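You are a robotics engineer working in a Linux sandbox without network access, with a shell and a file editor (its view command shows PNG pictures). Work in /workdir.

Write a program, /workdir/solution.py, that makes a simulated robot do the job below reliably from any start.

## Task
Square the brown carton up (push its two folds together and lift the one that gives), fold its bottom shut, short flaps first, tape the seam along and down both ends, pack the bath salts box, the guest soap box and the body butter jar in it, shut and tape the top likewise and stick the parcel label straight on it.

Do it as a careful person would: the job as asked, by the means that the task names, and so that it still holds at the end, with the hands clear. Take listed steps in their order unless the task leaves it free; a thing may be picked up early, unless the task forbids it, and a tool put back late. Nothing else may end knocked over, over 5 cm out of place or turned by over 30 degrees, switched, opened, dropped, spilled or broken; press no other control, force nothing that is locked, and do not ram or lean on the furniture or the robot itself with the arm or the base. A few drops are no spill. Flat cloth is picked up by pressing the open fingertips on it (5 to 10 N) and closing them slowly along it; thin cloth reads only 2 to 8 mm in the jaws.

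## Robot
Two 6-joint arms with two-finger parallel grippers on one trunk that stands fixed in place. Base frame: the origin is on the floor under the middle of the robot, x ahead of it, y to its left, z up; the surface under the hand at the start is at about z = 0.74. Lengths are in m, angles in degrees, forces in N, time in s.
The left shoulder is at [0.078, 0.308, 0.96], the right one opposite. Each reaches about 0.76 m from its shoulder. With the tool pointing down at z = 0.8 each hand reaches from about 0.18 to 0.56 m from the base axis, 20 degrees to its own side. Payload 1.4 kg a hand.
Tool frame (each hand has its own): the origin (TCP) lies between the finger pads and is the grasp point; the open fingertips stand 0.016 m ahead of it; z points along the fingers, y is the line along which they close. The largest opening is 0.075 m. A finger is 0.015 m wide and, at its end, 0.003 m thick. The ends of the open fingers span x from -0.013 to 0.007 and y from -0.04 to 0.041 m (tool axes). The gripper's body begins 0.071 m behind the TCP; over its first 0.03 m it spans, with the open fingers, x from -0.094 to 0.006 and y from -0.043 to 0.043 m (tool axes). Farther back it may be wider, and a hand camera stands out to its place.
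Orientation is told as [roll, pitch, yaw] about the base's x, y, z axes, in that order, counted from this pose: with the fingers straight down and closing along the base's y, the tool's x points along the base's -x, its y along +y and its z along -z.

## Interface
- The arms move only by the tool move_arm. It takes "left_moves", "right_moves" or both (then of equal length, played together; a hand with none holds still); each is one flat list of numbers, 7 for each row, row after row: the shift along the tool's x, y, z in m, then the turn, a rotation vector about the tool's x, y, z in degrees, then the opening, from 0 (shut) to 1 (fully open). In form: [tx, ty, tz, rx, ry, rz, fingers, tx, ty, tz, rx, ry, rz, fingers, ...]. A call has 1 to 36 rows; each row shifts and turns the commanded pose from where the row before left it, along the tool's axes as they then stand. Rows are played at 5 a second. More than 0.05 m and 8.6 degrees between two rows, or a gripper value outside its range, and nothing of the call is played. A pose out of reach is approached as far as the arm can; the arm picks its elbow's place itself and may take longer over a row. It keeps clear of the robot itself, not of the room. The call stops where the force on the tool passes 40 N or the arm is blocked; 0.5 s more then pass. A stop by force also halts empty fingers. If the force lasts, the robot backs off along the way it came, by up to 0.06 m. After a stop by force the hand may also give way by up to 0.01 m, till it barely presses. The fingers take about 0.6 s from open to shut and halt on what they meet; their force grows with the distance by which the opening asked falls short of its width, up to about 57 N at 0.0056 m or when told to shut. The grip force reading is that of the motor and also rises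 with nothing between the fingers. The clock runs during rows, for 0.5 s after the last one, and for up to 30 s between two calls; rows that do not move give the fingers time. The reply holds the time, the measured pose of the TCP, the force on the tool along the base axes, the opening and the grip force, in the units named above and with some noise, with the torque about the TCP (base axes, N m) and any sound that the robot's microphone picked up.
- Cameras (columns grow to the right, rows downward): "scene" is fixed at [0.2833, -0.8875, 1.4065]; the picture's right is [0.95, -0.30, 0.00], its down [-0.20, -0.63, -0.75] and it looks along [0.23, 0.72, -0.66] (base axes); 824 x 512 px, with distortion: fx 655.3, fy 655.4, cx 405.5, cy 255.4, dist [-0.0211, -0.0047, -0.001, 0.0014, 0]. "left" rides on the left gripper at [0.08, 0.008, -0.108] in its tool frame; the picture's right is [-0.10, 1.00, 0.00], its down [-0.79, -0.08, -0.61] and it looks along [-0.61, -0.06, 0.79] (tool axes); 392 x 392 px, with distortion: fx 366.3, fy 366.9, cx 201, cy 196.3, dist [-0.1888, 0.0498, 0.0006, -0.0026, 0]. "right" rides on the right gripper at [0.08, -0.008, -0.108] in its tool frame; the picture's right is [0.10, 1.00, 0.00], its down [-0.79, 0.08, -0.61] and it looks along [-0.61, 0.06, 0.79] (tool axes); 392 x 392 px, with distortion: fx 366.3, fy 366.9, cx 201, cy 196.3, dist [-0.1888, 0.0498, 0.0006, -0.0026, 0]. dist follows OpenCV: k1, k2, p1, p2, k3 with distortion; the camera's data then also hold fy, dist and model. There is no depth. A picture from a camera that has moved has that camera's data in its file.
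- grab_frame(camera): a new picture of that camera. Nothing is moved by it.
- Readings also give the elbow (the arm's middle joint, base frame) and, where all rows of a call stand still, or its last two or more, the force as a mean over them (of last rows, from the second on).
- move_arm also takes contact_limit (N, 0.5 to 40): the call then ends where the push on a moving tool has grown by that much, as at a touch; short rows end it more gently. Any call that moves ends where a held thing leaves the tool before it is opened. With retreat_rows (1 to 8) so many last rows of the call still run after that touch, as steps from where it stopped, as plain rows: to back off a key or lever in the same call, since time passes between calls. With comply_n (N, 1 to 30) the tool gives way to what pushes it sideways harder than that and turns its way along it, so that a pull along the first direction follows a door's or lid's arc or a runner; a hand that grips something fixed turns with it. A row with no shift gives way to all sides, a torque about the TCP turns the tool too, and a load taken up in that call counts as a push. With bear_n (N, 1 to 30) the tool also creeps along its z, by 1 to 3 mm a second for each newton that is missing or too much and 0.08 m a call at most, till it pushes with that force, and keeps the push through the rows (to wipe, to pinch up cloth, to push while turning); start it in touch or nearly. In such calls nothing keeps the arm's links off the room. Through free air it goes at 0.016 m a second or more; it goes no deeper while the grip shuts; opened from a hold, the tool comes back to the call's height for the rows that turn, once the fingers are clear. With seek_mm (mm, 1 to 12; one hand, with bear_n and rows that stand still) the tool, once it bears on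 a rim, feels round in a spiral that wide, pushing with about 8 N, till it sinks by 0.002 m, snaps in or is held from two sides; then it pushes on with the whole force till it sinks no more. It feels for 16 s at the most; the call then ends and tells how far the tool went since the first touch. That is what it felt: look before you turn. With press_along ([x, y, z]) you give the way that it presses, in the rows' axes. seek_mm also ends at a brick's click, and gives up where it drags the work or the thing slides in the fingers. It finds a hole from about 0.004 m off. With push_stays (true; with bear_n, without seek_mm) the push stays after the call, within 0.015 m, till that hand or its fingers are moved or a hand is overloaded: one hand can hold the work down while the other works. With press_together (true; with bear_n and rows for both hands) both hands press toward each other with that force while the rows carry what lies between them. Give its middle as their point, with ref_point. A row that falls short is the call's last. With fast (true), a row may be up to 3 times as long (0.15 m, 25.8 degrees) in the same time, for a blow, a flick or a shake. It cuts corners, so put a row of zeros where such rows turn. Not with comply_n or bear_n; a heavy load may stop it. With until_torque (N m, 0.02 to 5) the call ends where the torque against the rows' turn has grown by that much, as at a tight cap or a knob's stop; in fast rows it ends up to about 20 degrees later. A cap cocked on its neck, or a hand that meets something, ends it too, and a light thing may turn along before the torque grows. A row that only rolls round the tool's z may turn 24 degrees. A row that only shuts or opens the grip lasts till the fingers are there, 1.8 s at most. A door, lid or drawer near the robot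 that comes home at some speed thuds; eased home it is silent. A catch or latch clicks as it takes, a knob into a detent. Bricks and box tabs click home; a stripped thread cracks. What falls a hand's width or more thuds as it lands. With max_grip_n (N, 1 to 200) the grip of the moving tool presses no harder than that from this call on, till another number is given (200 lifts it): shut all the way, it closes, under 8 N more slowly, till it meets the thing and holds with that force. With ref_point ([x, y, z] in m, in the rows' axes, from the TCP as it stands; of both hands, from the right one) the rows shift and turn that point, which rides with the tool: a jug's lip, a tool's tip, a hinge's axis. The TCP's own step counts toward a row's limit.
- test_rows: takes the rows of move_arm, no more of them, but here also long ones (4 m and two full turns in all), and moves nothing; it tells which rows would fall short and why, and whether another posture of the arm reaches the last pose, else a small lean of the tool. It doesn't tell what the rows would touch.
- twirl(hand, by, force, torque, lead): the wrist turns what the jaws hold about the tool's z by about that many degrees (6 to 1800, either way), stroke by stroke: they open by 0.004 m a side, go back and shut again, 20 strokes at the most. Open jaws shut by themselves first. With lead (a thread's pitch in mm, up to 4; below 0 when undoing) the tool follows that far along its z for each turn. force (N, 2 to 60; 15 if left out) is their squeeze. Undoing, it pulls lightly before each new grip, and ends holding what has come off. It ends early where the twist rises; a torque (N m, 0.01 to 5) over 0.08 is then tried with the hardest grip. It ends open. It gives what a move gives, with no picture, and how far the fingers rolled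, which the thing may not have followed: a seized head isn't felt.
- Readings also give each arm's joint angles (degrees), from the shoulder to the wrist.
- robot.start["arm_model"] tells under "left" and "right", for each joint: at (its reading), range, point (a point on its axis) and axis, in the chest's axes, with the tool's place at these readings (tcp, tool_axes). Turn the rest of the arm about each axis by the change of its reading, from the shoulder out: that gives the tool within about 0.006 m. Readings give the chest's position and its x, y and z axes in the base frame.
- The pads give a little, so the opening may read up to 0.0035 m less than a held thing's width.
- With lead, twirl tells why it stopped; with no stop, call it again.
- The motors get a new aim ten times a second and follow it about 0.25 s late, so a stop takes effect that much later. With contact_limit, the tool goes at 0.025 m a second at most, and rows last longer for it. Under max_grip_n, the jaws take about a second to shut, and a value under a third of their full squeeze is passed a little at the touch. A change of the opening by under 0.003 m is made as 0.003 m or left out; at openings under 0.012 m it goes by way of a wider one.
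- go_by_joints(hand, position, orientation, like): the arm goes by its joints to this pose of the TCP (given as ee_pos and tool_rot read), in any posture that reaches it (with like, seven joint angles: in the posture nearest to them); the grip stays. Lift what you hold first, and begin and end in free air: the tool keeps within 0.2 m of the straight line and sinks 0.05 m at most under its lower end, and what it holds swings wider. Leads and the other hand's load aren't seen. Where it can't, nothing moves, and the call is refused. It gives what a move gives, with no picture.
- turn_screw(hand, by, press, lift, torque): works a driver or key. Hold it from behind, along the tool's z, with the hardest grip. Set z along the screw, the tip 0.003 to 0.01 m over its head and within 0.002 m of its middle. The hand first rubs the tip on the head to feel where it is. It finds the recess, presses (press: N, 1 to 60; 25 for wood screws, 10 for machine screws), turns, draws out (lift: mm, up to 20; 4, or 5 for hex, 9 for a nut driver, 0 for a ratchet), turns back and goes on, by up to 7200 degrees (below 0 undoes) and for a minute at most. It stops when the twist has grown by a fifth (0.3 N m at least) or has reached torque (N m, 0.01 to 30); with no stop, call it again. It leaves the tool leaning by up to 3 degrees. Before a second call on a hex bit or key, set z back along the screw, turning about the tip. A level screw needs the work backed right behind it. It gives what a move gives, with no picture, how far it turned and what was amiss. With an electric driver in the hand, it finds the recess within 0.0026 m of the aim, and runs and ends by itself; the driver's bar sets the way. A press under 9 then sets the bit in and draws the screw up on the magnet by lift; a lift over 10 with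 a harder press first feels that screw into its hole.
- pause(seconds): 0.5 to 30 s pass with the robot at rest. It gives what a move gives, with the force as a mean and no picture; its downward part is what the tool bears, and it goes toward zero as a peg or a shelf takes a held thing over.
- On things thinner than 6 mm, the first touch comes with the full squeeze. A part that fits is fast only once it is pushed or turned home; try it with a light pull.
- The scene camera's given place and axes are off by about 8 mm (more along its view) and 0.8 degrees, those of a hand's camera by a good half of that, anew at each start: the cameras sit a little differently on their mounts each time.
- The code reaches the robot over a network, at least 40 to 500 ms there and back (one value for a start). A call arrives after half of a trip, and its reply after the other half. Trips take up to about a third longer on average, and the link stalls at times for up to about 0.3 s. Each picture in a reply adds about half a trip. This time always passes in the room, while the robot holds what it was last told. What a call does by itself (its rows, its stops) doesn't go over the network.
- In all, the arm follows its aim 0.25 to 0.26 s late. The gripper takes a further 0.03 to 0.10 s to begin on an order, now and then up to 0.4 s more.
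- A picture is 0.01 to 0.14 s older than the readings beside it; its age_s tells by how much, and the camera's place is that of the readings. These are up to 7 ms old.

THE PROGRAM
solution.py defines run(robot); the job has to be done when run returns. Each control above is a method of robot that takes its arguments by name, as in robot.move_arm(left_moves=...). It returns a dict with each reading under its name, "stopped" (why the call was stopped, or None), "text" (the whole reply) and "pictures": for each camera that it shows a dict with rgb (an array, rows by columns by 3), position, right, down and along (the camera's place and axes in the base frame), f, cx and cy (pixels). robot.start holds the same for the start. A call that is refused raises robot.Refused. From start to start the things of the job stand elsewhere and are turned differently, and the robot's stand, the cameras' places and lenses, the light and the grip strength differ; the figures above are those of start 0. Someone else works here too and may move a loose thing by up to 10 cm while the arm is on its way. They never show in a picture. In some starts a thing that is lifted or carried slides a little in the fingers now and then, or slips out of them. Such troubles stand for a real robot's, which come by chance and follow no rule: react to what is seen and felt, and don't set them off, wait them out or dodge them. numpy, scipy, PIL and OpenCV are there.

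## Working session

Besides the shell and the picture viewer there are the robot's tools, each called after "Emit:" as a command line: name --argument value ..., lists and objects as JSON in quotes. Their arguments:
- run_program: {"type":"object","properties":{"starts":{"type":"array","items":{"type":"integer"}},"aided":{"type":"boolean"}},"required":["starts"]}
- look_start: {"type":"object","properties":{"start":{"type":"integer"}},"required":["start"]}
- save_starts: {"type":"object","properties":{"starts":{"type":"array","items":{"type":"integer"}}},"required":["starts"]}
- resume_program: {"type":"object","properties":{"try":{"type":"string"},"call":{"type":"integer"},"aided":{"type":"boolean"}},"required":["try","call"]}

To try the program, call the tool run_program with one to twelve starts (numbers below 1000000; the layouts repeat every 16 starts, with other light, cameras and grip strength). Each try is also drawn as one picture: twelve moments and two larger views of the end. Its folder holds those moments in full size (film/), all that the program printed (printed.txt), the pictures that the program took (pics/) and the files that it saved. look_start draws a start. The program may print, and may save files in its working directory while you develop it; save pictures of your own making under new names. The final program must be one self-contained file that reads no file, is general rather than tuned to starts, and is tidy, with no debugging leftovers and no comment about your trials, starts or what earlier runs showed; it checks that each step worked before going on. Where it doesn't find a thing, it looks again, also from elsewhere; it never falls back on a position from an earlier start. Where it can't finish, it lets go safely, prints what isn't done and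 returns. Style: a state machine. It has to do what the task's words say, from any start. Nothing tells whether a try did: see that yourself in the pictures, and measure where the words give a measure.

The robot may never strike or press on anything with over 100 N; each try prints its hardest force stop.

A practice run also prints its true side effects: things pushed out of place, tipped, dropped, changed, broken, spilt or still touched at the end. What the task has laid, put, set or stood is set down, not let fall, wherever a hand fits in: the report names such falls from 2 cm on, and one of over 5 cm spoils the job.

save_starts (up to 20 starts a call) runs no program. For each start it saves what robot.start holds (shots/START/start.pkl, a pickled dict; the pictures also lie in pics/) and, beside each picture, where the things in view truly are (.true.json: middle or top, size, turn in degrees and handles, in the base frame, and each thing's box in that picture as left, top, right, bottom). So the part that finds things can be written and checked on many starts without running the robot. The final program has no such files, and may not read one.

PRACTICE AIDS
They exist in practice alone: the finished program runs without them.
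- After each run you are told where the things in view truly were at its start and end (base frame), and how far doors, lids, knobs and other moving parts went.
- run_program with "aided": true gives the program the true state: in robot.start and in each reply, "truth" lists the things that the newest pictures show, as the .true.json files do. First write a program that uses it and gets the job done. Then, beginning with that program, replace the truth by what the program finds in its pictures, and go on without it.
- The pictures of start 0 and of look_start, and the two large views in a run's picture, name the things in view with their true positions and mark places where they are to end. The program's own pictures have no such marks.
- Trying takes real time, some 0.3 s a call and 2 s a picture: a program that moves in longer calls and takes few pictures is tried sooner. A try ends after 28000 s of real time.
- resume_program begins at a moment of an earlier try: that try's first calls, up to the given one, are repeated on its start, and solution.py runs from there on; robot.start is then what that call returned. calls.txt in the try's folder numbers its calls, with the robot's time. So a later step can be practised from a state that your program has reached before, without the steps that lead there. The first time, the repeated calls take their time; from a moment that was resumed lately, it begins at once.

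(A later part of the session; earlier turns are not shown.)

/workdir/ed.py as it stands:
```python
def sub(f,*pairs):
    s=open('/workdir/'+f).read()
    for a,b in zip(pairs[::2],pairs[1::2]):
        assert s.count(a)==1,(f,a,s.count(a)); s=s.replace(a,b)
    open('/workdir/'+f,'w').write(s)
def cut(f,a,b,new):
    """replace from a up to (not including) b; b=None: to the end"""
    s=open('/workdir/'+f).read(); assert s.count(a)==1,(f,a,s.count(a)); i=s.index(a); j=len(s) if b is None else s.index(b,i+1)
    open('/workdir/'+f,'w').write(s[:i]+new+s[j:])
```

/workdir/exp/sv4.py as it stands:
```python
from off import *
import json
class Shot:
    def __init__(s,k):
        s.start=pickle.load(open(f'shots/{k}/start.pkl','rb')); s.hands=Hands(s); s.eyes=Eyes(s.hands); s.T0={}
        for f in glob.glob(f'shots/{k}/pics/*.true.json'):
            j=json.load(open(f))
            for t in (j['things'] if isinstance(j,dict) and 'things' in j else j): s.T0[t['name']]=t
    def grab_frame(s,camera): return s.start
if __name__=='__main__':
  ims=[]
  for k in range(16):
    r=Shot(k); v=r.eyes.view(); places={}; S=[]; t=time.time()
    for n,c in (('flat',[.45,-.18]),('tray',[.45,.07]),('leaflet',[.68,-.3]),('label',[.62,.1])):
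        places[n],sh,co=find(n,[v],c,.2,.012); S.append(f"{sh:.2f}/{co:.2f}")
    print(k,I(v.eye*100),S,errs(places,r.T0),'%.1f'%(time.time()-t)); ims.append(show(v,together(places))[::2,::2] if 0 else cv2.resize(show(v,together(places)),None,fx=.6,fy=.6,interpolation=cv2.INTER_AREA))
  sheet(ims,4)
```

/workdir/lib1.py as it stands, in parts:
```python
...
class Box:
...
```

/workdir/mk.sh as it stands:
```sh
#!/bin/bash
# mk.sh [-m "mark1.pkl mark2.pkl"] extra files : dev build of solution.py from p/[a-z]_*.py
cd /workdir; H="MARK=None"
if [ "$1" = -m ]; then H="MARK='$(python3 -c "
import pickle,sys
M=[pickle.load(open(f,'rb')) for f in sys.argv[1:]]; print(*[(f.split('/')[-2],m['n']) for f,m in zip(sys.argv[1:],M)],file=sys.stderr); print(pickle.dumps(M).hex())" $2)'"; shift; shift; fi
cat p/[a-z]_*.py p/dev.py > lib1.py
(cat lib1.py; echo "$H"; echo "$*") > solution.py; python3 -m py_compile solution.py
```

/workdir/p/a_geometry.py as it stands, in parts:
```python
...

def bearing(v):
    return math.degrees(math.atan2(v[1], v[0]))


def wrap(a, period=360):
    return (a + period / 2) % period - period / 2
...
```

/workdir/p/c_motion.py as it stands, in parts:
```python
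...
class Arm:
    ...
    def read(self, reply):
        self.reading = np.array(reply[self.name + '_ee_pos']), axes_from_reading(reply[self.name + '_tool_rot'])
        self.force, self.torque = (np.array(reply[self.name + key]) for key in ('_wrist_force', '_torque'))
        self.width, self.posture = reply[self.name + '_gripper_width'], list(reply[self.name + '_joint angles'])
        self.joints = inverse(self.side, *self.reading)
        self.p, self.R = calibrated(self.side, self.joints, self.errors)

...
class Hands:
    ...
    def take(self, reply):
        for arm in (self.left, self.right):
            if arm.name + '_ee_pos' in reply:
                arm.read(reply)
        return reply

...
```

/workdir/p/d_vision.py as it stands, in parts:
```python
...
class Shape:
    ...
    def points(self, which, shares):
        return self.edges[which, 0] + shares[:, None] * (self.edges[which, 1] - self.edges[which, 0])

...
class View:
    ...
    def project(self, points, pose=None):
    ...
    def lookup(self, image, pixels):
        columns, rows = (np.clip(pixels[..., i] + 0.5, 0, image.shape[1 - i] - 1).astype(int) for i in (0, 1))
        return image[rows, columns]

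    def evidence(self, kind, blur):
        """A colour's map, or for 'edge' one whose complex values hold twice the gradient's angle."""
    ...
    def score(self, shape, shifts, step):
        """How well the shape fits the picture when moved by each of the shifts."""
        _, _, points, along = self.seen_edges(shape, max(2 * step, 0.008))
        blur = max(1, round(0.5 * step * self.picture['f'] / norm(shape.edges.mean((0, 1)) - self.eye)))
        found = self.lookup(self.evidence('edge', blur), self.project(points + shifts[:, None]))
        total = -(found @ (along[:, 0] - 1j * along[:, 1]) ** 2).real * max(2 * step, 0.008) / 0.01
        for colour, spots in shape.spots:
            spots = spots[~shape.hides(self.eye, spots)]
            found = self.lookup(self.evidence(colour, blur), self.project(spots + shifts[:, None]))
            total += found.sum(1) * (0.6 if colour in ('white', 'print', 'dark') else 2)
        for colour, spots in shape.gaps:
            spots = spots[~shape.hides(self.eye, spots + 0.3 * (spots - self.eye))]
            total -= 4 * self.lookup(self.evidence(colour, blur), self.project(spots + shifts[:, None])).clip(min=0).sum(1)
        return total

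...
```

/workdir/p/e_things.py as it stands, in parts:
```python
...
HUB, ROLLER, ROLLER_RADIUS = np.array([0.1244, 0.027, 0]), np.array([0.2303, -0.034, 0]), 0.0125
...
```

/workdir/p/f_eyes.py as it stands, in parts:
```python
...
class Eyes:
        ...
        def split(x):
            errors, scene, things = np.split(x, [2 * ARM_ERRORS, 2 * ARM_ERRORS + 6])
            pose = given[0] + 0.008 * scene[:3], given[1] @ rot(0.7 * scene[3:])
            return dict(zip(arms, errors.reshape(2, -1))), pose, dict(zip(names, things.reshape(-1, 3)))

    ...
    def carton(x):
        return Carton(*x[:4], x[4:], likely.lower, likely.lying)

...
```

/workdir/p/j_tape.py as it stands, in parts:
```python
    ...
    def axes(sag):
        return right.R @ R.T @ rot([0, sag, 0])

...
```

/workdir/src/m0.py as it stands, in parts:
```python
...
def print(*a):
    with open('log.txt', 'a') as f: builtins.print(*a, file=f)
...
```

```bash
 """    return search(lambda x: SHAPES[name].placed(*x), [view], place, 0.066, place[2] + np.arange(-9, 10, 3)[:, None], 0.006)[0][1]""",
 """    yaws = place[2] + np.arange(-9, 10, 3)[:, None]
    return search(lambda x: SHAPES[name].placed(*x), [view], place, 0.066, yaws, 0.006)[0][1]""",
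 """def find(name, views, centre, reach, step=0.006, screens=()):
""","""def find(name, views, centre, reach, step=0.006, screens=()):
    \"\"\"The place of a thing that stands as it should, and how well its edges and colours fit there.\"\"\"
""",
 """    others = [(yaw, stance, 0, 0, 0) for stance in range(len(shapes)) for yaw in range(-180, 180, 6 if name == 'gun' else 10)]
    x, *quality = locate(make, views, centre, reach, others, (0.02, 0.02, 10, 1, 8 * free, 8 * free, 0.005 * free), 0.008, screens, 10)
""","""    yaws = range(-180, 180, 6 if name == 'gun' else 10)
    others = [(yaw, stance, 0, 0, 0) for stance in range(len(shapes)) for yaw in yaws]
    errors = (0.02, 0.02, 10, 1, 8 * free, 8 * free, 0.005 * free)
    x, *quality = locate(make, views, centre, reach, others, errors, 0.008, screens, 10)
""",
 """\"\"\"The carton that fits the pictures best among those that stand or lie like the likely one, and how well it does.\"\"\"""",
 """\"\"\"The carton that fits the pictures best of those that stand or lie like the likely one, and how well it does.\"\"\"""",
 """    first, _, aligned = best_of(x for _, x in search(lambda x: carton(x).shape(), views, likely.place, reach, others, 0.008)[:5])
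""","""    found = search(lambda x: carton(x).shape(), views, likely.place, reach, others, 0.008)
    first, _, aligned = best_of(x for _, x in found[:5])
""",
 """    x, share, aligned = best_of([x for x in (x, first) if min(x[[4, 6]]) < 62] + [np.array([*first[:3], 90, 90, 90, 90, 90])])
""","""    shut = np.array([*first[:3], 90, 90, 90, 90, 90])
    x, share, aligned = best_of([x for x in (x, first) if min(x[[4, 6]]) < 62] + [shut])
""")
sub('p/g_survey.py',"""                boxes += (resting(name, self.stances[name]) if self.stances[name] else SHAPES[name]).placed(*place).solids""",
 """                shape = resting(name, self.stances[name]) if self.stances[name] else SHAPES[name]
                boxes += shape.placed(*place).solids""",
 """            views = self.eyes.views_round(arm, [target] * (1 + bool(fresh)), self.boxes(), distances=(0.42, 0.55), lowest=55)""",
 """            targets = [on_table(centre) + fresh * 0.04 * heading(120 * fresh)] * (1 + bool(fresh))
            views = self.eyes.views_round(arm, targets, self.boxes(), distances=(0.42, 0.55), lowest=55)""",
 """            target = on_table(centre) + fresh * 0.04 * heading(120 * fresh)
""","",
 """        places['gun'] = max((find('gun', [view], hub, 0.18, 0.012) for view in views[-3:]), key=lambda fit: sum(fit[1:]))[0]""",
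 """        fits = [find('gun', [view], hub, 0.18, 0.012) for view in views[-3:]]
        places['gun'] = max(fits, key=lambda fit: sum(fit[1:]))[0]""",
 """\"\"\"Look where a thing is now. If it has fallen or is not about where it was, look farther round and for any stance.\"\"\"
        old, left, right, screens = self.places.get(name, self.homes[name]), self.hands.left, self.hands.right, self.carton.panels()
""","""\"\"\"Look where a thing is now; farther round and for any stance if it has fallen or is not where it was.\"\"\"
        left, right = self.hands.left, self.hands.right
        old, screens = self.places.get(name, self.homes[name]), self.carton.panels()
""",
 """            self.views = views = self.eyes.look(likely.middle + 0.05 * UP, self.boxes(), (self.hands.right, self.hands.left),
                                                distances=(0.38, 0.56))""",
 """            arms = (self.hands.right, self.hands.left)
            self.views = views = self.eyes.look(likely.middle + 0.05 * UP, self.boxes(), arms, distances=(0.38, 0.56))""",
 """        if share > 0.6 and support > before + 100 and norm(carton.place - old.place) > 0.02 and self.is_news(carton.place):""",
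 """        elsewhere = share > 0.6 and support > before + 100 and norm(carton.place - old.place) > 0.02
        if elsewhere and self.is_news(carton.place):""")
sub('p/h_square.py',
 """        face, depth = cosd(overhang) * u + sind(overhang) * UP, np.interp(angle, (0, 20, 45), (0.005, 0.011, 0.02))
        point = fold + (shift + LONG + SHORT * cosd(angle)) * u + (CARD + SHORT * sind(angle) + height) * UP + (0.004 + 0.3 * depth) * face
""","""        face, depth = cosd(overhang) * u + sind(overhang) * UP, np.interp(angle, (0, 20, 45), (0.005, 0.011, 0.02))
        right_fold = fold + (shift + LONG + SHORT * cosd(angle)) * u + (CARD + SHORT * sind(angle) + height) * UP
        point = right_fold + (0.004 + 0.3 * depth) * face
""",
 """    steps = ((max(start, 60), 0, 0.002, 0.55), (78, 0, 0.028, 0.55), (85, 0.05, 0.028, 0.85), (100, 0.05, 0.024, 0.9), (112, 0.05, 0.022, 0.9))""",
 """    steps = ((max(start, 60), 0, 0.002, 0.55), (78, 0, 0.028, 0.55), (85, 0.05, 0.028, 0.85), (100, 0.05, 0.024, 0.9),
             (112, 0.05, 0.022, 0.9))""",
 """    turns = np.array([[rot(share * wrap(-90 - lying.yaw) * UP) @ lying.axes @ rot([-a, 0, 0]) for a in leans] for share in shares])""",
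 """    turns = np.array([[rot(share * wrap(-90 - lying.yaw) * UP) @ lying.axes @ rot([-a, 0, 0]) for a in leans]
                      for share in shares])""",
 """    heels = first + shares[:, None] ** 1.6 * (last - first) + np.interp(tilts, (20, 40, 53, 60, 68), (0, 0.02, 0.02, 0.01, 0))[:, None] * UP
""","""    lifts = np.interp(tilts, (20, 40, 53, 60, 68), (0, 0.02, 0.02, 0.01, 0))
    heels = first + shares[:, None] ** 1.6 * (last - first) + lifts[:, None] * UP
""",
 """        return cost, arm, poses, back, (arm.name, along, slant, side, I(leans[misfits.argmin(1)]))

    cost, arm, poses, back, g = min((plan(arm, along, slant, side) for arm in (hands.left, hands.right) for along in (-0.02, 0, 0.02)
                               for slant in range(-48, 49, 8) for side in (1, -1)), key=lambda entry: entry[0])
    log('grasp', g, round(cost))
""","""        return cost, arm, poses, back

    pinches = itertools.product((hands.left, hands.right), (-0.02, 0, 0.02), range(-48, 49, 8), (1, -1))
    cost, arm, poses, back = min(itertools.starmap(plan, pinches), key=lambda entry: entry[0])
    log('grasp', arm.name, round(cost))
""",
 """        pose, = arm.fit([point - (LONG / 2 + CARD + 0.002 + gap) * inward + lift * UP], wish, FLAT_SIDE, boxes=boxes + [swept])""",
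 """        spot = point - (LONG / 2 + CARD + 0.002 + gap) * inward + lift * UP
        pose, = arm.fit([spot], wish, FLAT_SIDE, boxes=boxes + [swept])""",
 """    both((*start, 0, 0.025, 0.02), (*start, 0, 0.015))""","""    both((*start, 0, 0.025, 0.02), (*start, 0, 0.015), step=0.015)""",
 """    axle = carton.middle + 0.015 * UP
    carry(bench, axle, [(axle + share * (on_table(place) - carton.place), carton.yaw + share * wrap(yaw - carton.yaw), 0)
                        for share in (0.33, 0.67, 1)], 11 if carton.lower else 6)
""","""    axle, move, turn = carton.middle + 0.015 * UP, on_table(place) - carton.place, wrap(yaw - carton.yaw)
    way = [(axle + share * move, carton.yaw + share * turn, 0) for share in (0.33, 0.67, 1)]
    carry(bench, axle, way, 11 if carton.lower else 6)
""",
 """\"\"\"Bring the taped end down. Lifted off its centre of mass, the carton rolls away from the robot by its own weight.\"\"\"""",
 """\"\"\"Bring the taped end down. Lifted off its centre of mass, the carton rolls over by its own weight.\"\"\"""",
 """    carry(bench, axle, [((axle + hanging) / 2, carton.yaw, 0), (hanging, -90, 5), (end + [-0.04, 0, 0.125], -90, 0),
                        (end + [-0.015, 0, 0.105], -90, 0), (end + landing * UP, -90, 0)], 13)""",
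 """    carry(bench, axle, [((axle + hanging) / 2, carton.yaw, 0), (hanging, -90, 5), (end + [-0.04, 0, 0.125], -90, 0),
                        (end + [-0.015, 0, 0.105], -90, 0), (end + landing * UP, -90, 0)], 13)""")
sub('p/i_flaps.py',
 """        return arm.fit([carton.rim + s * (0.122 - 0.062 * sind(a)) * u - 0.003 * v + (0.062 * cosd(a) + lift) * UP for a in angles],
                       aim(0.35 * v - 0.45 * s * u - UP, -u), pad(opening, -s), opening, boxes, gap=0.008)""",
 """        points = [carton.rim + s * (0.122 - 0.062 * sind(a)) * u - 0.003 * v + (0.062 * cosd(a) + lift) * UP
                  for a in angles]
        return arm.fit(points, aim(0.35 * v - 0.45 * s * u - UP, -u), pad(opening, -s), opening, boxes, gap=0.008)""",
 """\"\"\"With both short flaps held down, on which it would jam, the right hand bends the far flap over them; the left goes on.

    The flap is as long as the fingers, so they shut at a lean and drawn back, else its edge catches in the palm.""",
 """\"\"\"With both short flaps held down, the right hand bends the far flap over them; the left hand then takes over.

    The flap is as long as the fingers, so they shut at a lean and drawn back, else its edge catches in the palm.""",
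 """    press = left.fit([carton.rim - along * u - 0.015 * v + height * UP for along, height in ((0.1, 0.1), (0.075, 0.05), (0.065, -0.004))],
                     aim(u + 0.2 * v - UP, v), boxes=boxes + long_flaps(carton), other=right.balls(straddle(lean, 0.02)))
""","""    steps = ((0.1, 0.1), (0.075, 0.05), (0.065, -0.004))
    press = left.fit([carton.rim - along * u - 0.015 * v + height * UP for along, height in steps],
                     aim(u + 0.2 * v - UP, v), boxes=boxes + long_flaps(carton),
                     other=right.balls(straddle(lean, 0.02)))
""",
 """    hands.settle(right)
    hands.move(right=[straddle(lean, 0.01, 0.05)""","""    bench.confirm_carton(right)
    hands.move(right=[straddle(lean, 0.01, 0.05)""",
 """    bench.carton = Carton(*(carton.place + miss - along * miss[2] / along[2])[:2], carton.yaw, carton.skew, (0, 88, 50, 88), carton.lower)
""","""    place = carton.place + miss - along * miss[2] / along[2]
    bench.carton = Carton(*place[:2], carton.yaw, carton.skew, (0, 88, 50, 88), carton.lower)
""",
 """\"\"\"Gives the fingers' slant, which is chosen to suit the later (carton, angle) too.\"\"\"""",
 """\"\"\"Take a long flap by its left edge. Gives the fingers' slant, which suits the later angles of the flap too.\"\"\"""",
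 """        poses = [on_long_flap(each, flap, angle, slant) for each, angle in later] + [on_long_flap(carton, flap, start, slant, back=0.05)]
""","""        poses = [on_long_flap(carton, flap, angle, slant) for angle in later]
        poses.append(on_long_flap(carton, flap, start, slant, back=0.05))
""",
 """[(carton, angle) for angle in np.linspace(start, 85, 7)], alone""","""np.linspace(start, 85, 7), alone""",
 """\"\"\"Pinch a flap from above and take it along as it is in the cartons of the way; flaps are the likelier the less disliked.\"\"\"""",
 """\"\"\"Pinch a handy, little disliked flap from above and take it along as it is in the cartons of the way.\"\"\"""",
 """        return min(0.025, *(arm.margin(*pinch(each, flap, slant, side, 0, back)[:2], hand_balls(0.6, False), boxes + each.panels())
                            for each in way[::2] for back in (0, 0.05))) - 0.0001 * abs(slant) - dislikes[flap]
""","""        hand = hand_balls(0.6, False)
        margins = [arm.margin(*pinch(each, flap, slant, side, 0, back)[:2], hand, boxes + each.panels())
                   for each in way[::2] for back in (0, 0.05)]
        return min(0.025, *margins) - 0.0001 * abs(slant) - dislikes[flap]
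""",
 """\"\"\"Slide the open tube by the flap that faces its way; between two hands, or pulled along a wall, it would fold up.\"\"\"""",
 """\"\"\"Slide the open tube by the flap that faces its way; between two hands it would fold up.\"\"\"""",
 """    way = [Carton(*(carton.place + share * move)[:2], carton.yaw + share * turn, carton.skew, carton.flaps, carton.lower)
           for share in np.linspace(0, 1, 5)]""",
 """    way = [Carton(*(carton.place + s * move)[:2], carton.yaw + s * turn, carton.skew, carton.flaps, carton.lower)
           for s in np.linspace(0, 1, 5)]""",
 """        lead(bench, way, {flap: 0.003 * (flap % 2) + 0.1 * abs(move @ carton.wall(flap)[1][:, 0]) for flap in range(4)}, lift=0.006)""",
 """        dislikes = {flap: 0.003 * (flap % 2) + 0.1 * abs(move @ carton.wall(flap)[1][:, 0]) for flap in range(4)}
        lead(bench, way, dislikes, lift=0.006)""",
 """    way = [Carton(*carton.place[:2], carton.yaw, carton.skew, np.where(np.arange(4) == flap, angle, carton.flaps), carton.lower)
           for angle in (carton.flaps[flap], -12, -23, -23, -5)]""",
 """    folds = [np.where(np.arange(4) == flap, angle, carton.flaps) for angle in (carton.flaps[flap], -12, -23, -23, -5)]
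    way = [Carton(*carton.place[:2], carton.yaw, carton.skew, flaps, carton.lower) for flaps in folds]""",
 """\"\"\"The left hand's open fingers press both creased long flaps flat, and stay on them. Gives the pictures that show it.\"\"\"""",
 """\"\"\"The left hand's open fingers press both creased long flaps flat and stay on them. Gives pictures of that.\"\"\"""",
 """        pose, = left.fit([carton.rim - 0.08 * carton.u + between * carton.v + height * UP], aim(carton.u - UP, carton.v), TIP, 1.0, boxes)""",
 """        point = carton.rim - 0.08 * carton.u + between * carton.v + height * UP
        pose, = left.fit([point], aim(carton.u - UP, carton.v), TIP, 1.0, boxes)""")
sub('p/j_tape.py',
 """\"\"\"The tool's pose in the gun's axes. Only with the camera toward the roller (backward) can the wrist hold the gun upright.\"\"\"
    axes = STANCES['gun'][stance]
    return [0.04 if not stance else 0.025 if backward else 0.008, 0, 0] - 0.003 * axes[2], axes.T @ aim([sind(slant), 0, -cosd(slant)], x=[1 if backward else -1, 0, 0])
""","""\"\"\"The tool's pose in the gun's axes. Taping needs the backward grip, with the camera toward the roller.\"\"\"
    axes, along = STANCES['gun'][stance], 0.04 if not stance else 0.025 if backward else 0.008
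    wish = aim([sind(slant), 0, -cosd(slant)], x=[1 if backward else -1, 0, 0])
    return [along, 0, 0] - 0.003 * axes[2], axes.T @ wish
""",
 """\"\"\"The hand's pose with this grip on the gun as it rests at the place, turned like this; with a gap the fingers are open.\"\"\"
    axes = rot(place[2] * UP) @ rot([tilt, 0, 0]) @ turn
    return (on_table(place, resting_height('gun', turn) + 0.0003 * abs(tilt) + height) + axes @ grip[0], axes @ grip[1],
            (handle_width(grip) + gap) / 0.075 if gap else 0.0)
""","""\"\"\"The hand's pose with this grip on the gun as it rests at the place; with a gap, the fingers are open.\"\"\"
    axes = rot(place[2] * UP) @ rot([tilt, 0, 0]) @ turn
    handle = on_table(place, resting_height('gun', turn) + 0.0003 * abs(tilt) + height)
    return handle + axes @ grip[0], axes @ grip[1], (handle_width(grip) + gap) / 0.075 if gap else 0.0
""",
 """        margins = bench.hands.right.margin(p + np.outer((0, 0.08), UP), R, hand_balls(opening) + [0, 0, 0, -0.004], boxes)""",
 """        hand = hand_balls(opening) + [0, 0, 0, -0.004]
        margins = bench.hands.right.margin(p + np.outer((0, 0.08), UP), R, hand, boxes)""",
 """    hands.move(right=[(p, R, 0.0)] * 2 + [(p, R, opening)] * 3 + [(p - 0.05 * R[:, 2] + lift * UP, R, opening) for lift in (0, 0.045)])""",
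 """    away = [(p - 0.05 * R[:, 2] + lift * UP, R, opening) for lift in (0, 0.045)]
    hands.move(right=[(p, R, 0.0)] * 2 + [(p, R, opening)] * 3 + away)""",
 "max(y, -0.68)","max(y, -0.655)",
 """\"\"\"The one where it can be taken with the camera toward the roller.\"\"\"""","""\"\"\"The place next to its own where the gun can best be taken with the backward grip.\"\"\"""",
 """\"\"\"Lay the gun at the goal or as near as the hand reaches, and give that place. One that lies wrong is only tipped over.\"\"\"""",
 """\"\"\"Lay the gun as near the goal as the hand reaches, and give that place. One that lies wrong is only tipped.\"\"\"""",
 """    grips = [(1e-4 * abs(slant - 22), gun_grip(side, slant, stance)) for side in (False, True) for slant in range(-38, 53, 10)]""",
 """    grips = [(1e-4 * abs(slant - 22), gun_grip(backward, slant, stance))
             for backward in (False, True) for slant in range(-38, 53, 10)]""",
 """\"\"\"How far to the side of its reckoned place the pictures show the roller. A gun that has slid in the fingers has to be taken anew.\"\"\"""",
 """\"\"\"How far beside its reckoned place the pictures show the roller. A gun that has slid has to be taken anew.\"\"\"""",
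 """    (*shift, sag), *quality = locate(make, views, np.zeros(2), 0.008, [[sag] for sag in range(-9, 37, 3)], (0.004, 0.004, 10), 0.004,
                                     bench.carton.panels())
    aside = ((axes(sag) - axes(0)) @ (ROLLER - p) + [*shift, 0]) @ bench.carton.v
    log('INHAND', round(sag, 1), round(aside * 1000), np.round(quality, 2))
    if abs(sag) > 9 and quality[0] > 0.45:""","""    sags = [[sag] for sag in range(-9, 37, 3)]
    (x, y, sag), share, _ = locate(make, views, np.zeros(2), 0.008, sags, (0.004, 0.004, 10), 0.004, carton.panels())
    aside = ((axes(sag) - axes(0)) @ (ROLLER - p) + [x, y, 0]) @ carton.v
    log('INHAND', round(sag, 1), round(aside * 1000), round(share, 2))
    if abs(sag) > 9 and share > 0.45:""",
 "(quality[0] > 0.6)","(share > 0.6)",
 """    right, (p, R) = bench.hands.right, bench.grip
""","""    right, carton, (p, R) = bench.hands.right, bench.carton, bench.grip
""",
 """        hands.move(right=at_seam(bench, along + offset[0], height, lean, -push * carton.u - press * UP, offset[1] + veer), step=0.007, turn=4)
""","""        force = -push * carton.u - press * UP
        hands.move(right=at_seam(bench, along + offset[0], height, lean, force, offset[1] + veer), step=0.007, turn=4)
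""",
 """\"\"\"Two fingertips on opposite walls, at opposite ends, turn the shut carton clockwise: half a turn takes two goes.\"\"\"""",
 """\"\"\"Two fingertips on opposite walls, at opposite ends, turn the shut carton clockwise by about a quarter.\"\"\"""",
 """def let_go(bench):
""","""def let_go(bench):
    \"\"\"The left hand leaves the flaps to the tape.\"\"\"
""")
sub('p/k_pack.py',
 """    return np.minimum(*(arm.margin(*over_item(size, places, lift), hand, boxes) for lift in (0, 0.06))).clip(max=0.016)""",
 """    return np.minimum(*(arm.margin(*over_item(size, places, lift), hand, boxes) for lift in (0, 0.06))).clip(max=0.016)""",
 """\"\"\"For each grip: the margin that the arm has at best, and the yaw for it. The fingers turn a box that is a little askew.\"\"\"""",
 """\"\"\"For each grip: the arm's best margin, and the yaw for it. The fingers turn a box that is a little askew.\"\"\"""",
 """    rolls = inverse(arm.side, on_table(places[0]), np.array([rot(yaw * UP) @ ITEM_GRIPS[0] for yaw in places[:, 2]]))[:, 5]""",
 """    axes = np.array([rot(yaw * UP) @ ITEM_GRIPS[0] for yaw in places[:, 2]])
    rolls = inverse(arm.side, on_table(places[0]), axes)[:, 5]""",
 """    axes = np.array([rot(lean * carton.u) @ rot((carton.yaw + side) * UP) for lean, side in zip(leans, sides)])[:, None] @ ITEM_GRIPS
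    points = carton.place + along * carton.u + across * carton.v + np.outer(2 * CARD + grip_height(bench.size(name)) + 0.0004 * abs(leans), UP)
    rooms = bench.hands.right.margin(points[:, None], axes, hand_balls(0.3, tips=False), surroundings(carton)).clip(max=0.014)
    rooms -= 0.0004 * abs(leans - 150 * across)[:, None]
""","""    turns = np.array([rot(lean * carton.u) @ rot((carton.yaw + side) * UP) for lean, side in zip(leans, sides)])
    axes, heights = turns[:, None] @ ITEM_GRIPS, 2 * CARD + grip_height(bench.size(name)) + 0.0004 * abs(leans)
    points = carton.place + along * carton.u + across * carton.v + np.outer(heights, UP)
    rooms = bench.hands.right.margin(points[:, None], axes, hand_balls(0.3, tips=False), surroundings(carton))
    rooms = rooms.clip(max=0.014) - 0.0004 * abs(leans - 150 * across)[:, None]
""",
 """    hands.go(arm, [(*way[-1][:2], opening)] * 3 + [(p, R, opening) for p, R, _ in way[-2::-1]], step=0.02, max_grip_n=200)""",
 """    back = [(p, R, opening) for p, R, _ in way[::-1]]
    hands.go(arm, back[:1] * 2 + back, step=0.02, max_grip_n=200)""",
 """def hand_over(bench, name, grips, least):
    \"\"\"The left hand sets the item on or beside the tray, if the right one can take it there by one of the grips, with this margin.\"\"\"
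    left, right, tray, size = bench.hands.left, bench.hands.right, bench.places['tray'], bench.size(name)
    spots = np.array([(tray[0] + x, tray[1] + y, yaw) for x in np.arange(-0.07, 0.03, 0.015) for y in np.arange(-0.22, 0.08, 0.015)
                      for yaw in range(0, 360, 15)])
    corners = np.array([on_table(spot, 0.02) + item_balls(size)[:, :3] @ rot(spot[2] * UP).T for spot in spots])
    beside, radius = Box(on_table(tray), tray[2], [0.1, 0.105, 1]).distance(corners), min(size) / 2 + 0.008
    flat = (beside.max(1) < -radius) | (beside.min(1) > radius + 0.01) & (corners[..., 0].min(1) > tray[0] - 0.11 + radius)
    spots = spots[flat & (np.min([box.distance(corners).min(1) for box in bench.boxes(name, 'tray')], 0) > radius + 0.012)]
    if not len(spots):
        return False
    takes, yaws = ways_to_take(bench, left, name)
    retakes = np.max([reach_margins(bench, right, name, spots + turn * UP)[:, grips] for turn in (0, 180)], (0, 2))[:, None]
""","""def free_spots(bench, name):
    \"\"\"Places on or beside the tray where the item would stand level and clear of all else.\"\"\"
    tray, size = bench.places['tray'], bench.size(name)
    spots = np.array([(tray[0] + x, tray[1] + y, yaw) for x in np.arange(-0.07, 0.03, 0.015)
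                      for y in np.arange(-0.22, 0.08, 0.015) for yaw in range(0, 360, 15)])
    corners = np.array([on_table(spot, 0.02) + item_balls(size)[:, :3] @ rot(spot[2] * UP).T for spot in spots])
    beside, radius = Box(on_table(tray), tray[2], [0.1, 0.105, 1]).distance(corners), min(size) / 2 + 0.008
    on_tray = beside.max(1) < -radius
    off_tray = (beside.min(1) > radius + 0.01) & (corners[..., 0].min(1) > tray[0] - 0.11 + radius)
    room = np.min([box.distance(corners).min(1) for box in bench.boxes(name, 'tray')], 0)
    return spots[(on_tray | off_tray) & (room > radius + 0.012)]


def hand_over(bench, name, grips, least):
    \"\"\"The left hand sets the item where the right one can take it by one of the grips, with at least this margin.\"\"\"
    left, right, size, spots = bench.hands.left, bench.hands.right, bench.size(name), free_spots(bench, name)
    if not len(spots):
        return False
    takes, yaws = ways_to_take(bench, left, name)
    retakes = [reach_margins(bench, right, name, spots + turn * UP)[:, grips] for turn in (0, 180)]
    retakes = np.max(retakes, (0, 2))[:, None]
""",
 """    way = right.fit([p + height * UP + share * inward for height, share in steps], R, np.zeros(3), 0.5, surroundings(carton), gap=0.008)""",
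 """    points = [p + height * UP + share * inward for height, share in steps]
    way = right.fit(points, R, np.zeros(3), 0.5, surroundings(carton), gap=0.008)""")
sub('p/l_label.py',
 """    return Shape(chain([*(line + aside), *(line - aside)[::-1]]), [], [('white', line[2:-1] + side * aside) for side in (-0.87, 0.87)])""",
 """    return Shape(chain([*(line + aside), *(line - aside)[::-1]]),
                 spots=[('white', line[2:-1] + side * aside) for side in (-0.87, 0.87)])""",
 """def hanging_label(edge, yaw, pitch, droop):
""","""def hanging_label(edge, yaw, pitch, droop):
    \"\"\"The label as it hangs from its held edge.\"\"\"
""",
 """        return min(0.02, *(left.margin(p, R, hand_balls(0.7, False), boxes) for p, R, _ in poses)) - 0.0002 * abs(way[0] - 6)""",
 """        margins = [left.margin(p, R, hand_balls(0.7, False), boxes) for p, R, _ in poses]
        return min(0.02, *margins) - 0.0002 * abs(way[0] - 6)""",
 """    hands.move([at(*way, *step) for step in ((0, 0.01), (0.005, 0.025), (0.015, 0.045), (0.03, 0.07), (0.05, 0.1))], step=0.008)
    left.load, left.holds = np.array([(0, 0, 0.06, 0.04), (0, 0.03, 0.08, 0.03), (0, -0.03, 0.08, 0.03)]), ('label', way[1])
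""","""    peel = ((0, 0.01), (0.005, 0.025), (0.015, 0.045), (0.03, 0.07), (0.05, 0.1))
    hands.move([at(*way, *step) for step in peel], step=0.008)
    left.load, left.holds = LABEL_BALLS, ('label', way[1])
""",
 """BITE, LABEL_ASIDE = 0.016, -0.036
""","""BITE, LABEL_ASIDE = 0.016, -0.036
LABEL_BALLS = np.array([(0, 0, 0.06, 0.04), (0, 0.03, 0.08, 0.03), (0, -0.03, 0.08, 0.03)])
""",
 """\"\"\"Line the hanging label up with the seam, and lower it till its free end sticks; that end is held as the fingers let go.\"\"\"
    hands, left, right, carton, side = bench.hands, bench.hands.left, bench.hands.right, bench.carton, bench.hands.left.holds[1]
    shift, yaw = np.zeros(3), carton.yaw
""","""\"\"\"Line the hanging label up with the seam and lower it. Its free end is held down as the fingers let go.\"\"\"
    hands, left, right, carton = bench.hands, bench.hands.left, bench.hands.right, bench.carton
    shift, yaw, side = np.zeros(3), carton.yaw, left.holds[1]
""",
 """        views = bench.eyes.look(edge + 0.06 * carton.u, bench.boxes(), (right,), spread=(0.04, 0.05, 0.02), distances=(0.25, 0.4))
        found, *quality = locate(lambda x: hanging_label([*x[:2], edge[2]], x[2], pitch, x[3]), views, edge, 0.025,
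                                 [(yaw + turn, droop) for turn in range(-18, 19, 3) for droop in (10, 20, 30)], (0.01, 0.01, 8, 10), 0.004)
""","""        views = bench.eyes.look(edge + 0.06 * carton.u, bench.boxes(), (right,), spread=(0.04, 0.05, 0.02),
                                distances=(0.25, 0.4))
        hangs = [(yaw + turn, droop) for turn in range(-18, 19, 3) for droop in (10, 20, 30)]
        found, *quality = locate(lambda x: hanging_label([*x[:2], edge[2]], x[2], pitch, x[3]), views, edge, 0.025,
                                 hangs, (0.01, 0.01, 8, 10), 0.004)
""",
 """    hands.move(left.backed(*(-back * carton.u + up * UP for back, up in ((0.01, 0), (0.024, 0.002), (0.04, 0.015), (0.08, 0.06)))), step=0.008)
""","""    away = ((0.01, 0), (0.024, 0.002), (0.04, 0.015), (0.08, 0.06))
    hands.move(left.backed(*(-back * carton.u + up * UP for back, up in away)), step=0.008)
""",
 """def press_label(bench):
""","""def press_label(bench):
    \"\"\"Dab it down along its middle and along both sides.\"\"\"
""")
sub('p/z_job.py',"""TASKS = {'bottom': 'shutting and taping the bottom', 'top': 'shutting and taping the top', 'gun': 'putting the tape gun back',
         'label': 'sticking the label on'}""","""TASKS = {'bottom': 'shutting and taping the bottom', 'top': 'shutting and taping the top',
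         'gun': 'putting the tape gun back', 'label': 'sticking the label on'}""",
 """        print('Not done:', ', '.join([TASKS[task] for task in self.undone] + ['packing the ' + name for name in self.to_pack]))""",
 """        tasks = [TASKS[task] for task in self.undone] + ['packing the ' + name for name in self.to_pack]
        print('Not done:', ', '.join(tasks))""",
 "except (Trouble, ValueError, self.hands.robot.Refused) as trouble:","except Exception as trouble:")
sub('p/dev.py',"""            except Trouble: spy.grab_frame(camera='scene'); raise
""","""            except Trouble: spy.grab_frame(camera='scene'); raise
            except Exception: log('CRASH',traceback.format_exc()); raise
""")
E
PYTHONPATH=. python3 /tmp/e.py && for f in p/[a-z]_*.py; do awk -v f=$f 'length>120 && !/^ *log\(/ {print f":"FNR": "$0}' $f; done; grep -n "weight=\|\.heard\|wishes" p/*.py
```

```text
p/c_motion.py:195:             self.take(self.robot.go_by_joints(hand=arm.name, position=arm.command[0].tolist(), orientation=angles.tolist(), like=arm.posture))
p/d_vision.py:76:         points = np.concatenate([points + share * (points[:, None] - points) for share in (0, 0.25, 0.5)]).reshape(-1, 3)
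p/d_vision.py:134:             total -= 4 * self.lookup(self.evidence(colour, blur), self.project(spots + shifts[:, None])).clip(min=0).sum(1)
p/e_things.py:83:         [Box([0.098, 0.009, -0.028], 0, [0.053, 0.032, 0.001]), Box([0.178, -0.007, -0.028], -32, [0.055, 0.015, 0.001])],
p/e_things.py:113:                  [(colour, faces[~lid] * half), ('print', faces[lid] * half * [1, 0.9, 1])], [(colour, lattice[rim > 1] * (half + 0.006))])
p/f_eyes.py:165:     place, *quality = locate(lambda x: SHAPES[name].placed(*x), views, centre, reach, [[yaw] for yaw in yaws], (0.02, 0.02, 10), step, screens)
p/f_eyes.py:219:         tape, card = (view.redness(carton.rim + (points + [0, side * aside, 0]) @ carton.axes.T, shape) for aside in (0.012, 0.038))
p/g_survey.py:159:         return self.eyes.views_round(self.hands.right, [end] * 2, self.boxes(), distances=(0.25, 0.42), lowest=20, facing=self.carton.u)
p/i_flaps.py:221:     for height, force in ((0.073, 0), (0.066, 0), (0.059, 0), (0.05, 0), (0.04, 1), (0.03, 2), (0.018, 6), (0.005, 10), (0.002, 16)):
p/j_tape.py:3: GUN_BALLS = np.array([(0.11, 0.015, 0, 0.05), (*HUB, 0.06), (0.18, -0.015, 0, 0.03), (*ROLLER, 0.028), (-0.05, 0, 0, 0.022)])
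p/l_label.py:5: LAYING = ((-0.04, 0.11, 20), (-0.04, 0.065, 20), (-0.042, 0.055, 20), (-0.048, 0.04, 22), (-0.053, 0.025, 25), (-0.056, 0.012, 28))
p/h_square.py:21:    def stop(shift, force=0.0, weight=0.0, height=0.0, lean=0.55):
```

```bash
cd /workdir; cat > /tmp/e.py <<'E'
from ed import *
sub('p/c_motion.py',"""            self.take(self.robot.go_by_joints(hand=arm.name, position=arm.command[0].tolist(), orientation=angles.tolist(), like=arm.posture))""",
"""            self.take(self.robot.go_by_joints(hand=arm.name, position=arm.command[0].tolist(),
                                              orientation=angles.tolist(), like=arm.posture))""")
sub('p/d_vision.py',"""        points = np.concatenate([points + share * (points[:, None] - points) for share in (0, 0.25, 0.5)]).reshape(-1, 3)""",
"""        points = np.reshape([points + share * (points[:, None] - points) for share in (0, 0.25, 0.5)], (-1, 3))""",
"""            total -= 4 * self.lookup(self.evidence(colour, blur), self.project(spots + shifts[:, None])).clip(min=0).sum(1)""",
"""            found = self.lookup(self.evidence(colour, blur), self.project(spots + shifts[:, None]))
            total -= 4 * found.clip(min=0).sum(1)""")
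sub('p/e_things.py',"""[0.053, 0.032, 0.001]), Box([0.178""","""[0.053, 0.032, 0.001]),
         Box([0.178""","""[1, 0.9, 1])], [(colour, lattice""","""[1, 0.9, 1])],
                 [(colour, lattice""")
sub('p/f_eyes.py',"""[[yaw] for yaw in yaws], (0.02, 0.02, 10), step, screens)""","""[[yaw] for yaw in yaws],
                             (0.02, 0.02, 10), step, screens)""",
"""@ carton.axes.T, shape) for aside in (0.012, 0.038))""","""@ carton.axes.T, shape)
                      for aside in (0.012, 0.038))""")
sub('p/g_survey.py',"""distances=(0.25, 0.42), lowest=20, facing=self.carton.u)""","""distances=(0.25, 0.42), lowest=20,
                                     facing=self.carton.u)""")
sub('p/i_flaps.py',"""(0.04, 1), (0.03, 2), (0.018, 6), (0.005""","""(0.04, 1), (0.03, 2), (0.018, 6),
                          (0.005""")
sub('p/j_tape.py',"""(*ROLLER, 0.028), (-0.05""","""(*ROLLER, 0.028),
                      (-0.05""")
sub('p/l_label.py',"""(-0.053, 0.025, 25), (-0.056""","""(-0.053, 0.025, 25),
          (-0.056""")
E
PYTHONPATH=. python3 /tmp/e.py
cat > fin.sh <<'E'
#!/bin/bash
# final build: the sources without the log lines
cd /workdir; (cat p/0_head.txt; cat p/[a-z]_*.py) | grep -vE "^ +log\(" > ${1:-solution.py}; python3 -m py_compile ${1:-solution.py}
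E
chmod +x fin.sh
cat > p/0_head.txt <<'E'
"""Squares up a flat carton, shuts and tapes its bottom, packs it, shuts and tapes its top and labels it.

The arms and cameras are first calibrated on the things on the table. Then the state machine `Job`, at the end of this
file, does one step at a time and looks at the carton after each to choose the next.
"""
E
cat > exp/lint.py <<'E'
import ast,sys,builtins,symtable,collections
src=open(sys.argv[1]).read(); T=ast.parse(src)
loads=collections.Counter(n.id for n in ast.walk(T) if isinstance(n,ast.Name) and isinstance(n.ctx,ast.Load))
attrs=collections.Counter(n.attr for n in ast.walk(T) if isinstance(n,ast.Attribute) and isinstance(n.ctx,ast.Load))
top=symtable.symtable(src,'s','exec'); G={s.get_name() for s in top.get_symbols() if s.is_assigned() or s.is_imported() or s.is_namespace()}
print('unused globals',[g for g in G if not loads[g]])
def walk(t):
    for s in t.get_symbols():
        if s.is_global() and s.is_referenced() and s.get_name() not in G and not hasattr(builtins,s.get_name()): print('undefined',t.get_name(),s.get_name())
    for c in t.get_children(): walk(c)
walk(top)
for f in ast.walk(T):
    if isinstance(f,ast.FunctionDef):
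        L={n.id for n in ast.walk(f) if isinstance(n,ast.Name) and isinstance(n.ctx,ast.Load)}
        S={n.id for n in ast.walk(f) if isinstance(n,ast.Name) and isinstance(n.ctx,ast.Store)}|{a.arg for a in f.args.args}
        if S-L-{'_','self'}: print('unused in',f.name,S-L-{'_','self'})
    if isinstance(f,ast.ClassDef):
        for m in f.body:
            if isinstance(m,ast.FunctionDef) and not attrs[m.name] and not m.name.startswith('__'): print('unused method',m.name)
print('unread attributes',{n.attr for n in ast.walk(T) if isinstance(n,ast.Attribute) and isinstance(n.ctx,ast.Store) and not attrs[n.attr]})
print('long',[i+1 for i,l in enumerate(src.split('\n')) if len(l)>120])
E
./fin.sh /tmp/final.py; python3 exp/lint.py /tmp/final.py; wc /tmp/final.py; tail -c 200 /tmp/final.py | cat -A | tail -4; grep -n -B3 "^# ------" /tmp/final.py | grep -c "^[0-9]*-$"; head -30 exp/plan.py | cut -c1-200
```

```text
unused globals ['run', 'bearing']
unused in play {'flat'}
unread attributes {'torque'}
long []
  2536  16101 128295 /tmp/final.py
$
def run(robot):$
    job = Job(robot)$
    job.run(job.survey)$
23
"""offline feasibility of the stages on all layouts: plan.py stage[,stage] [layouts]"""
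from sv4 import *
import lib1,os
GUN={6:(.448,-.587,-7),9:(.467,-.641,17),13:(.536,-.665,-24),4:(.459,-.489,-1),14:(.541,-.62,0)}
LEAF={0:(725,-257,2),1:(740,-300,10),2:(725,-182,-14),3:(674,-252,0),4:(714,-206,6),5:(726,-240,0),6:(671,-212,-5),7:(636,-242,0),8:(750,-266,-5),9:(708,-350,-14),10:(674,-176,6),11:(730,-215,-10),12:
class Fake:
    class Refused(Exception): pass
    def __init__(s,k):
        s.start=pickle.load(open(f'shots/{k}/start.pkl','rb')); s.t=0; s.bad=[]
        s.P={h:[np.array(s.start[h+'_ee_pos']),axes_from_reading(s.start[h+'_tool_rot'])] for h in('left','right')}; s.w={'left':.075,'right':.075}; s.n=0
    def r(s):
        r=dict(s.start,text='',time=s.t,stopped=None)
        for h,(p,R) in s.P.items(): r[h+'_ee_pos']=p; r[h+'_tool_rot']=Rotation.from_matrix(R@DOWN).as_euler('xyz',degrees=True); r[h+'_gripper_width']=s.w[h]
        return r
    def move_arm(s,left_moves=None,right_moves=None,**k):
        s.n+=1; worst={}
        for i in range(int(len(left_moves or right_moves)//7*(.3 if 'contact_limit' in k else 1))):
            for h,m,sd in(('left',left_moves,1),('right',right_moves,-1)):
                if m: row=np.array(m[7*i:7*i+7]); p,R=s.P[h]; s.P[h]=[p+R@row[:3],R@rot(row[3:6])]; s.w[h]=max(row[6]*.075,getattr(s,'held',.003))
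            J={sd:inverse(sd,*s.P[h]) for h,sd in(('left',1),('right',-1))}
            for h,sd in(('left',1),('right',-1)):
                for key,val in ((f'slack{slack(J[sd]).argmin()}',slack(J[sd]).min()-1),('room',1000*clearance(sd,J[sd],hand_balls(s.w[h]/.075,False),s.bench.boxes('carton','gun') if s.bench.homes else
            worst['arms']=min(worst.get('arms',0),1000*clearance(1,J[1],hand_balls(s.w['left']/.075,False),[],arm_balls(-1,J[-1],hand_balls(s.w['right']/.075))).min()+5)
        s.bad+=[f'#{s.n}{k}{v:.0f}' for k,v in worst.items() if v<-.5]; s.t+=len(left_moves or right_moves)/35+0.8; return dict(s.r(),stopped='touch' if 'contact_limit' in k else None)
    def grab_frame(s,camera): return s.r()
    def pause(s,seconds): s.t+=seconds; return s.r()
def setup(k):
    T=Shot(k).T0; rb=Fake(k); job=Job(rb); b=rb.bench=job.bench
    tray=true_place('tray',T) if TN['tray'] in T else np.array([*{0:(.49,.06),8:(.5,.1)}[k],-90.]); g=GUN.get(k,(tray[0]+.04,tray[1]-.66,0))
    OFF={'salts':(0,.05),'soap':(-.042,-.045),'jar':(.055,-.045)}; b.places={n:true_place(n,T) if TN[n] in T else tray+rot(tray[2]*UP)@[*OFF[n],0] for n in('salts','soap','jar','label')}; b.places.upd
```

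```bash
cd /workdir; cat > /tmp/e.py <<'E'
from ed import *
sub('p/a_geometry.py','''def bearing(v):
    return math.degrees(math.atan2(v[1], v[0]))


''','')
sub('p/c_motion.py',"""        self.force, self.torque = (np.array(reply[self.name + key]) for key in ('_wrist_force', '_torque'))
""","""        self.force = np.array(reply[self.name + '_wrist_force'])
""")
E
PYTHONPATH=. python3 /tmp/e.py; ./fin.sh /tmp/final.py; python3 exp/lint.py /tmp/final.py; ./mk.sh "TROUBLES=6"; grep -n "^def \|^[A-Z]*=" exp/plan.py | cut -c1-120; tail -22 exp/plan.py | cut -c1-260
```

```text
unused globals ['run']
unused in play {'flat'}
unread attributes set()
long []
4:GUN={6:(.448,-.587,-7),9:(.467,-.641,17),13:(.536,-.665,-24),4:(.459,-.489,-1),14:(.541,-.62,0)}
5:LEAF={0:(725,-257,2),1:(740,-300,10),2:(725,-182,-14),3:(674,-252,0),4:(714,-206,6),5:(726,-240,0),6:(671,-212,-5),7:(
27:def setup(k):
32:def look(b): b.eyes.look(b.carton.middle+.05*UP,b.boxes(),(b.hands.right,b.hands.left),distances=(.38,.56))
33:def up(b,room,flaps,lower=0,skew=90,yaw=-90): b.carton=Carton(*b.work_place(room),yaw,skew,flaps,lower)
34:def prep(b,name,lower):
54:def tape(b):
59:def spins(b): spin(b,b.work_place(.18)); spin(b,b.work_place(.18))
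60:def packing(b):
def tape(b):
    rb=b.hands.robot; rb.held=.022
    while not gun_is_ready(b): move_gun(b,gun_rest(b))
    pick_gun(b,gun_grip(True))
    bring_gun(b); hold_shut(b); lay_strip(b,0); let_go(b); put_gun(b,gun_rest(b)); move_gun(b,b.homes['gun'])
def spins(b): spin(b,b.work_place(.18)); spin(b,b.work_place(.18))
def packing(b):
    rb=b.hands.robot; rb.held=.049
    for n in ('jar','soap','salts'):
        for i in range(3):
            b.hands.left.idle=b.hands.right.idle=True
            if pack(b,n): break
lib1.packing=packing; lib1.flip=lambda b:turn_over(b,b.work_place(.17))
lib1.tape=tape; lib1.spins=spins
if __name__=='__main__':
  for name in sys.argv[1].split(','):
    print(name); name,_,lower=name.partition(':')
    for k in map(int,sys.argv[2:]) if sys.argv[2:] else range(16):
        rb,job,b=setup(k); out=[]; lib1.log=lambda *a:a[0] in('gap','fork','HELD','slant','lean','gunwidth','width','   roller') or out.append(' '.join(map(str,a))); prep(b,name,int(lower or 0)); t=time.time(); look(b); rb.bad=[]; rb.n=0
        try: getattr(lib1,name)(b)
        except Trouble as e: out.append(f'TROUBLE#{rb.n} {e}')
        if rb.bad or out: print(' ',k,*rb.bad,*out,'%.0fs'%(time.time()-t))
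```

```bash
cd /workdir; (timeout 500 python3 -W ignore exp/plan.py tape:90 12 13 9 > /tmp/o1 2>&1 &) ; timeout 500 python3 -W ignore exp/plan.py square_up,stand_up,crease_short_flaps,fold_far_flap,spins:90,packing:90,flip 3 2>&1 | cut -c1-250 | tail -30; sleep 5; cut -c1-250 /tmp/o1 | tail
```

```text
square_up
  3 TROUBLE#11 the carton does not open between the hands 0s
stand_up
  3 grasp right 38 4s
crease_short_flaps
  3 lag 0 0 lag 0 0 lag 0 0 lag 0 0 3s
fold_far_flap
  3 #14rroom-12 #14rslack3-1 #15rslack3-1 #15rroom-232 #15rslack1-1 #15rslack2-1 #22lslack2-1 #27rslack2-18 #27rslack3-1 #30lslack2-1 #31lslack2-1 #32lslack2-1 #32lslack1-13 #33lslack1-38 1s
spins:90
packing:90
  3 rooms jar (-4,1,7,6,-1,-7,-13,-18,-26,-14,-2,8,-1,-13,-24) (-5,5,-90) direct 14 rooms soap (-4,1,7,6,-1,-7,-13,-21,-26,-14,-2,8,7,2,-8) (5,5,90) direct -143 relay soap (413,139,210) 0 10 rooms salts (-48,-43,-37,-30,-22,-13,-5,3,9,3,-9,-21,-31,-4
flip
  3 #7rslack3-1 TROUBLE#7 the carton is not between the hands 0s
  File "/workdir/exp/plan.py", line 73, in <module>
    try: getattr(lib1,name)(b)
         ~~~~~~~~~~~~~~~~~~^^^
  File "/workdir/exp/plan.py", line 58, in tape
    bring_gun(b); hold_shut(b); lay_strip(b,0); let_go(b); put_gun(b,gun_rest(b)); move_gun(b,b.homes['gun'])
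                  ~~~~~~~~~^^^
  File "/workdir/lib1.py", line 1804, in hold_shut
    gain = sum(view.support(seen.shape()) - view.support(flat.shape()) for view in views)
                                                                                   ^^^^^
TypeError: 'NoneType' object is not iterable
```

```bash
cd /workdir; cp lib1.py /tmp/lib_new.py; cat p_old2/[a-z]_*.py p_old2/dev.py > lib1.py; timeout 300 python3 -W ignore exp/plan.py fold_far_flap,flip 3 2>&1 | cut -c1-250 | tail; cp /tmp/lib_new.py lib1.py; sed -n 31,53p exp/plan.py | cut -c1-330
```

```text
fold_far_flap
  3 #14rroom-12 #14rslack3-1 #15rslack3-1 #15rroom-232 #15rslack1-1 #15rslack2-1 #22lslack2-1 #27rslack2-18 #27rslack3-1 #30lslack2-1 #31lslack2-1 #32lslack2-1 #32lslack1-13 #33lslack1-38 1s
flip
  3 #7rslack3-1 TROUBLE#7 the carton is not between the hands 0s
    b.homes=dict(b.places); b.carton=Carton(*true_place('flat',T),skew=FLAT_SKEW,lying=True); return rb,job,b
def look(b): b.eyes.look(b.carton.middle+.05*UP,b.boxes(),(b.hands.right,b.hands.left),distances=(.38,.56))
def up(b,room,flaps,lower=0,skew=90,yaw=-90): b.carton=Carton(*b.work_place(room),yaw,skew,flaps,lower)
def prep(b,name,lower):
    c=b.carton
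    if name=='stand_up': b.carton=Carton(*(c.place+.045*c.u)[:2],c.yaw,86,lying=True)
    if name=='lay': up(b,.2,(90,90,90,90))
    if name=='rise': b.carton=Carton(*b.work_place(.2),-90,lower=90,lying=True)
    if name=='crease_short_flaps': up(b,.155,(0,0,0,0),lower,80)
    if name=='trap_short_flaps': up(b,.155,(0,60,0,60),lower)
    if name=='far': up(b,.155,(0,60,0,60),lower)
    if name=='near': up(b,.155,(0,88,50,88),lower)
    if name=='hold_shut': up(b,.155,(50,88,50,88),lower)
    if name in('tape','spins'): up(b,.155,(45,88,45,88) if name=='tape' else (90,)*4,lower)
    if name=='packing': up(b,max(.18,b.work_place(0)[1]+.23),(0,0,0,0),90)
    if name=='flip': up(b,.2,(90,)*4)
    if name=='dragging': b.carton=Carton(*(b.work_place(.155)+[[.03,.03],[-.05,-.03]][lower]),[-100,-80][lower],84)
    if name=='spreading': up(b,.155,(4,0,4,0),lower)
    if name=='slide': up(b,.13,(0,0,0,0),lower,yaw=-102)
lib1.rise=lambda b:tip_over(b,b.work_place(.155)); lib1.lay=lambda b:tip_over(b,b.work_place(.2))
lib1.Bench.confirm=lambda *a:None; lib1.Bench.confirm_carton=lambda b,*a:b.hands.settle(*a); lib1.Eyes.glance=lambda *a:None; lib1.true_roller=lambda b:''
lib1.find_carton=lambda v,c,*a:(c,0,0); lib1.true_miss=lambda *a:''; lib1.spreading=lambda b:(spread(b,2),spread(b,0)); lib1.dragging=lambda b:drag(b,b.work_place(.155))
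lib1.far=fold_far_flap; lib1.near=lambda b:turn_flat(b,0); lib1.slide=lambda b:shift(b,b.work_place(.155))
```

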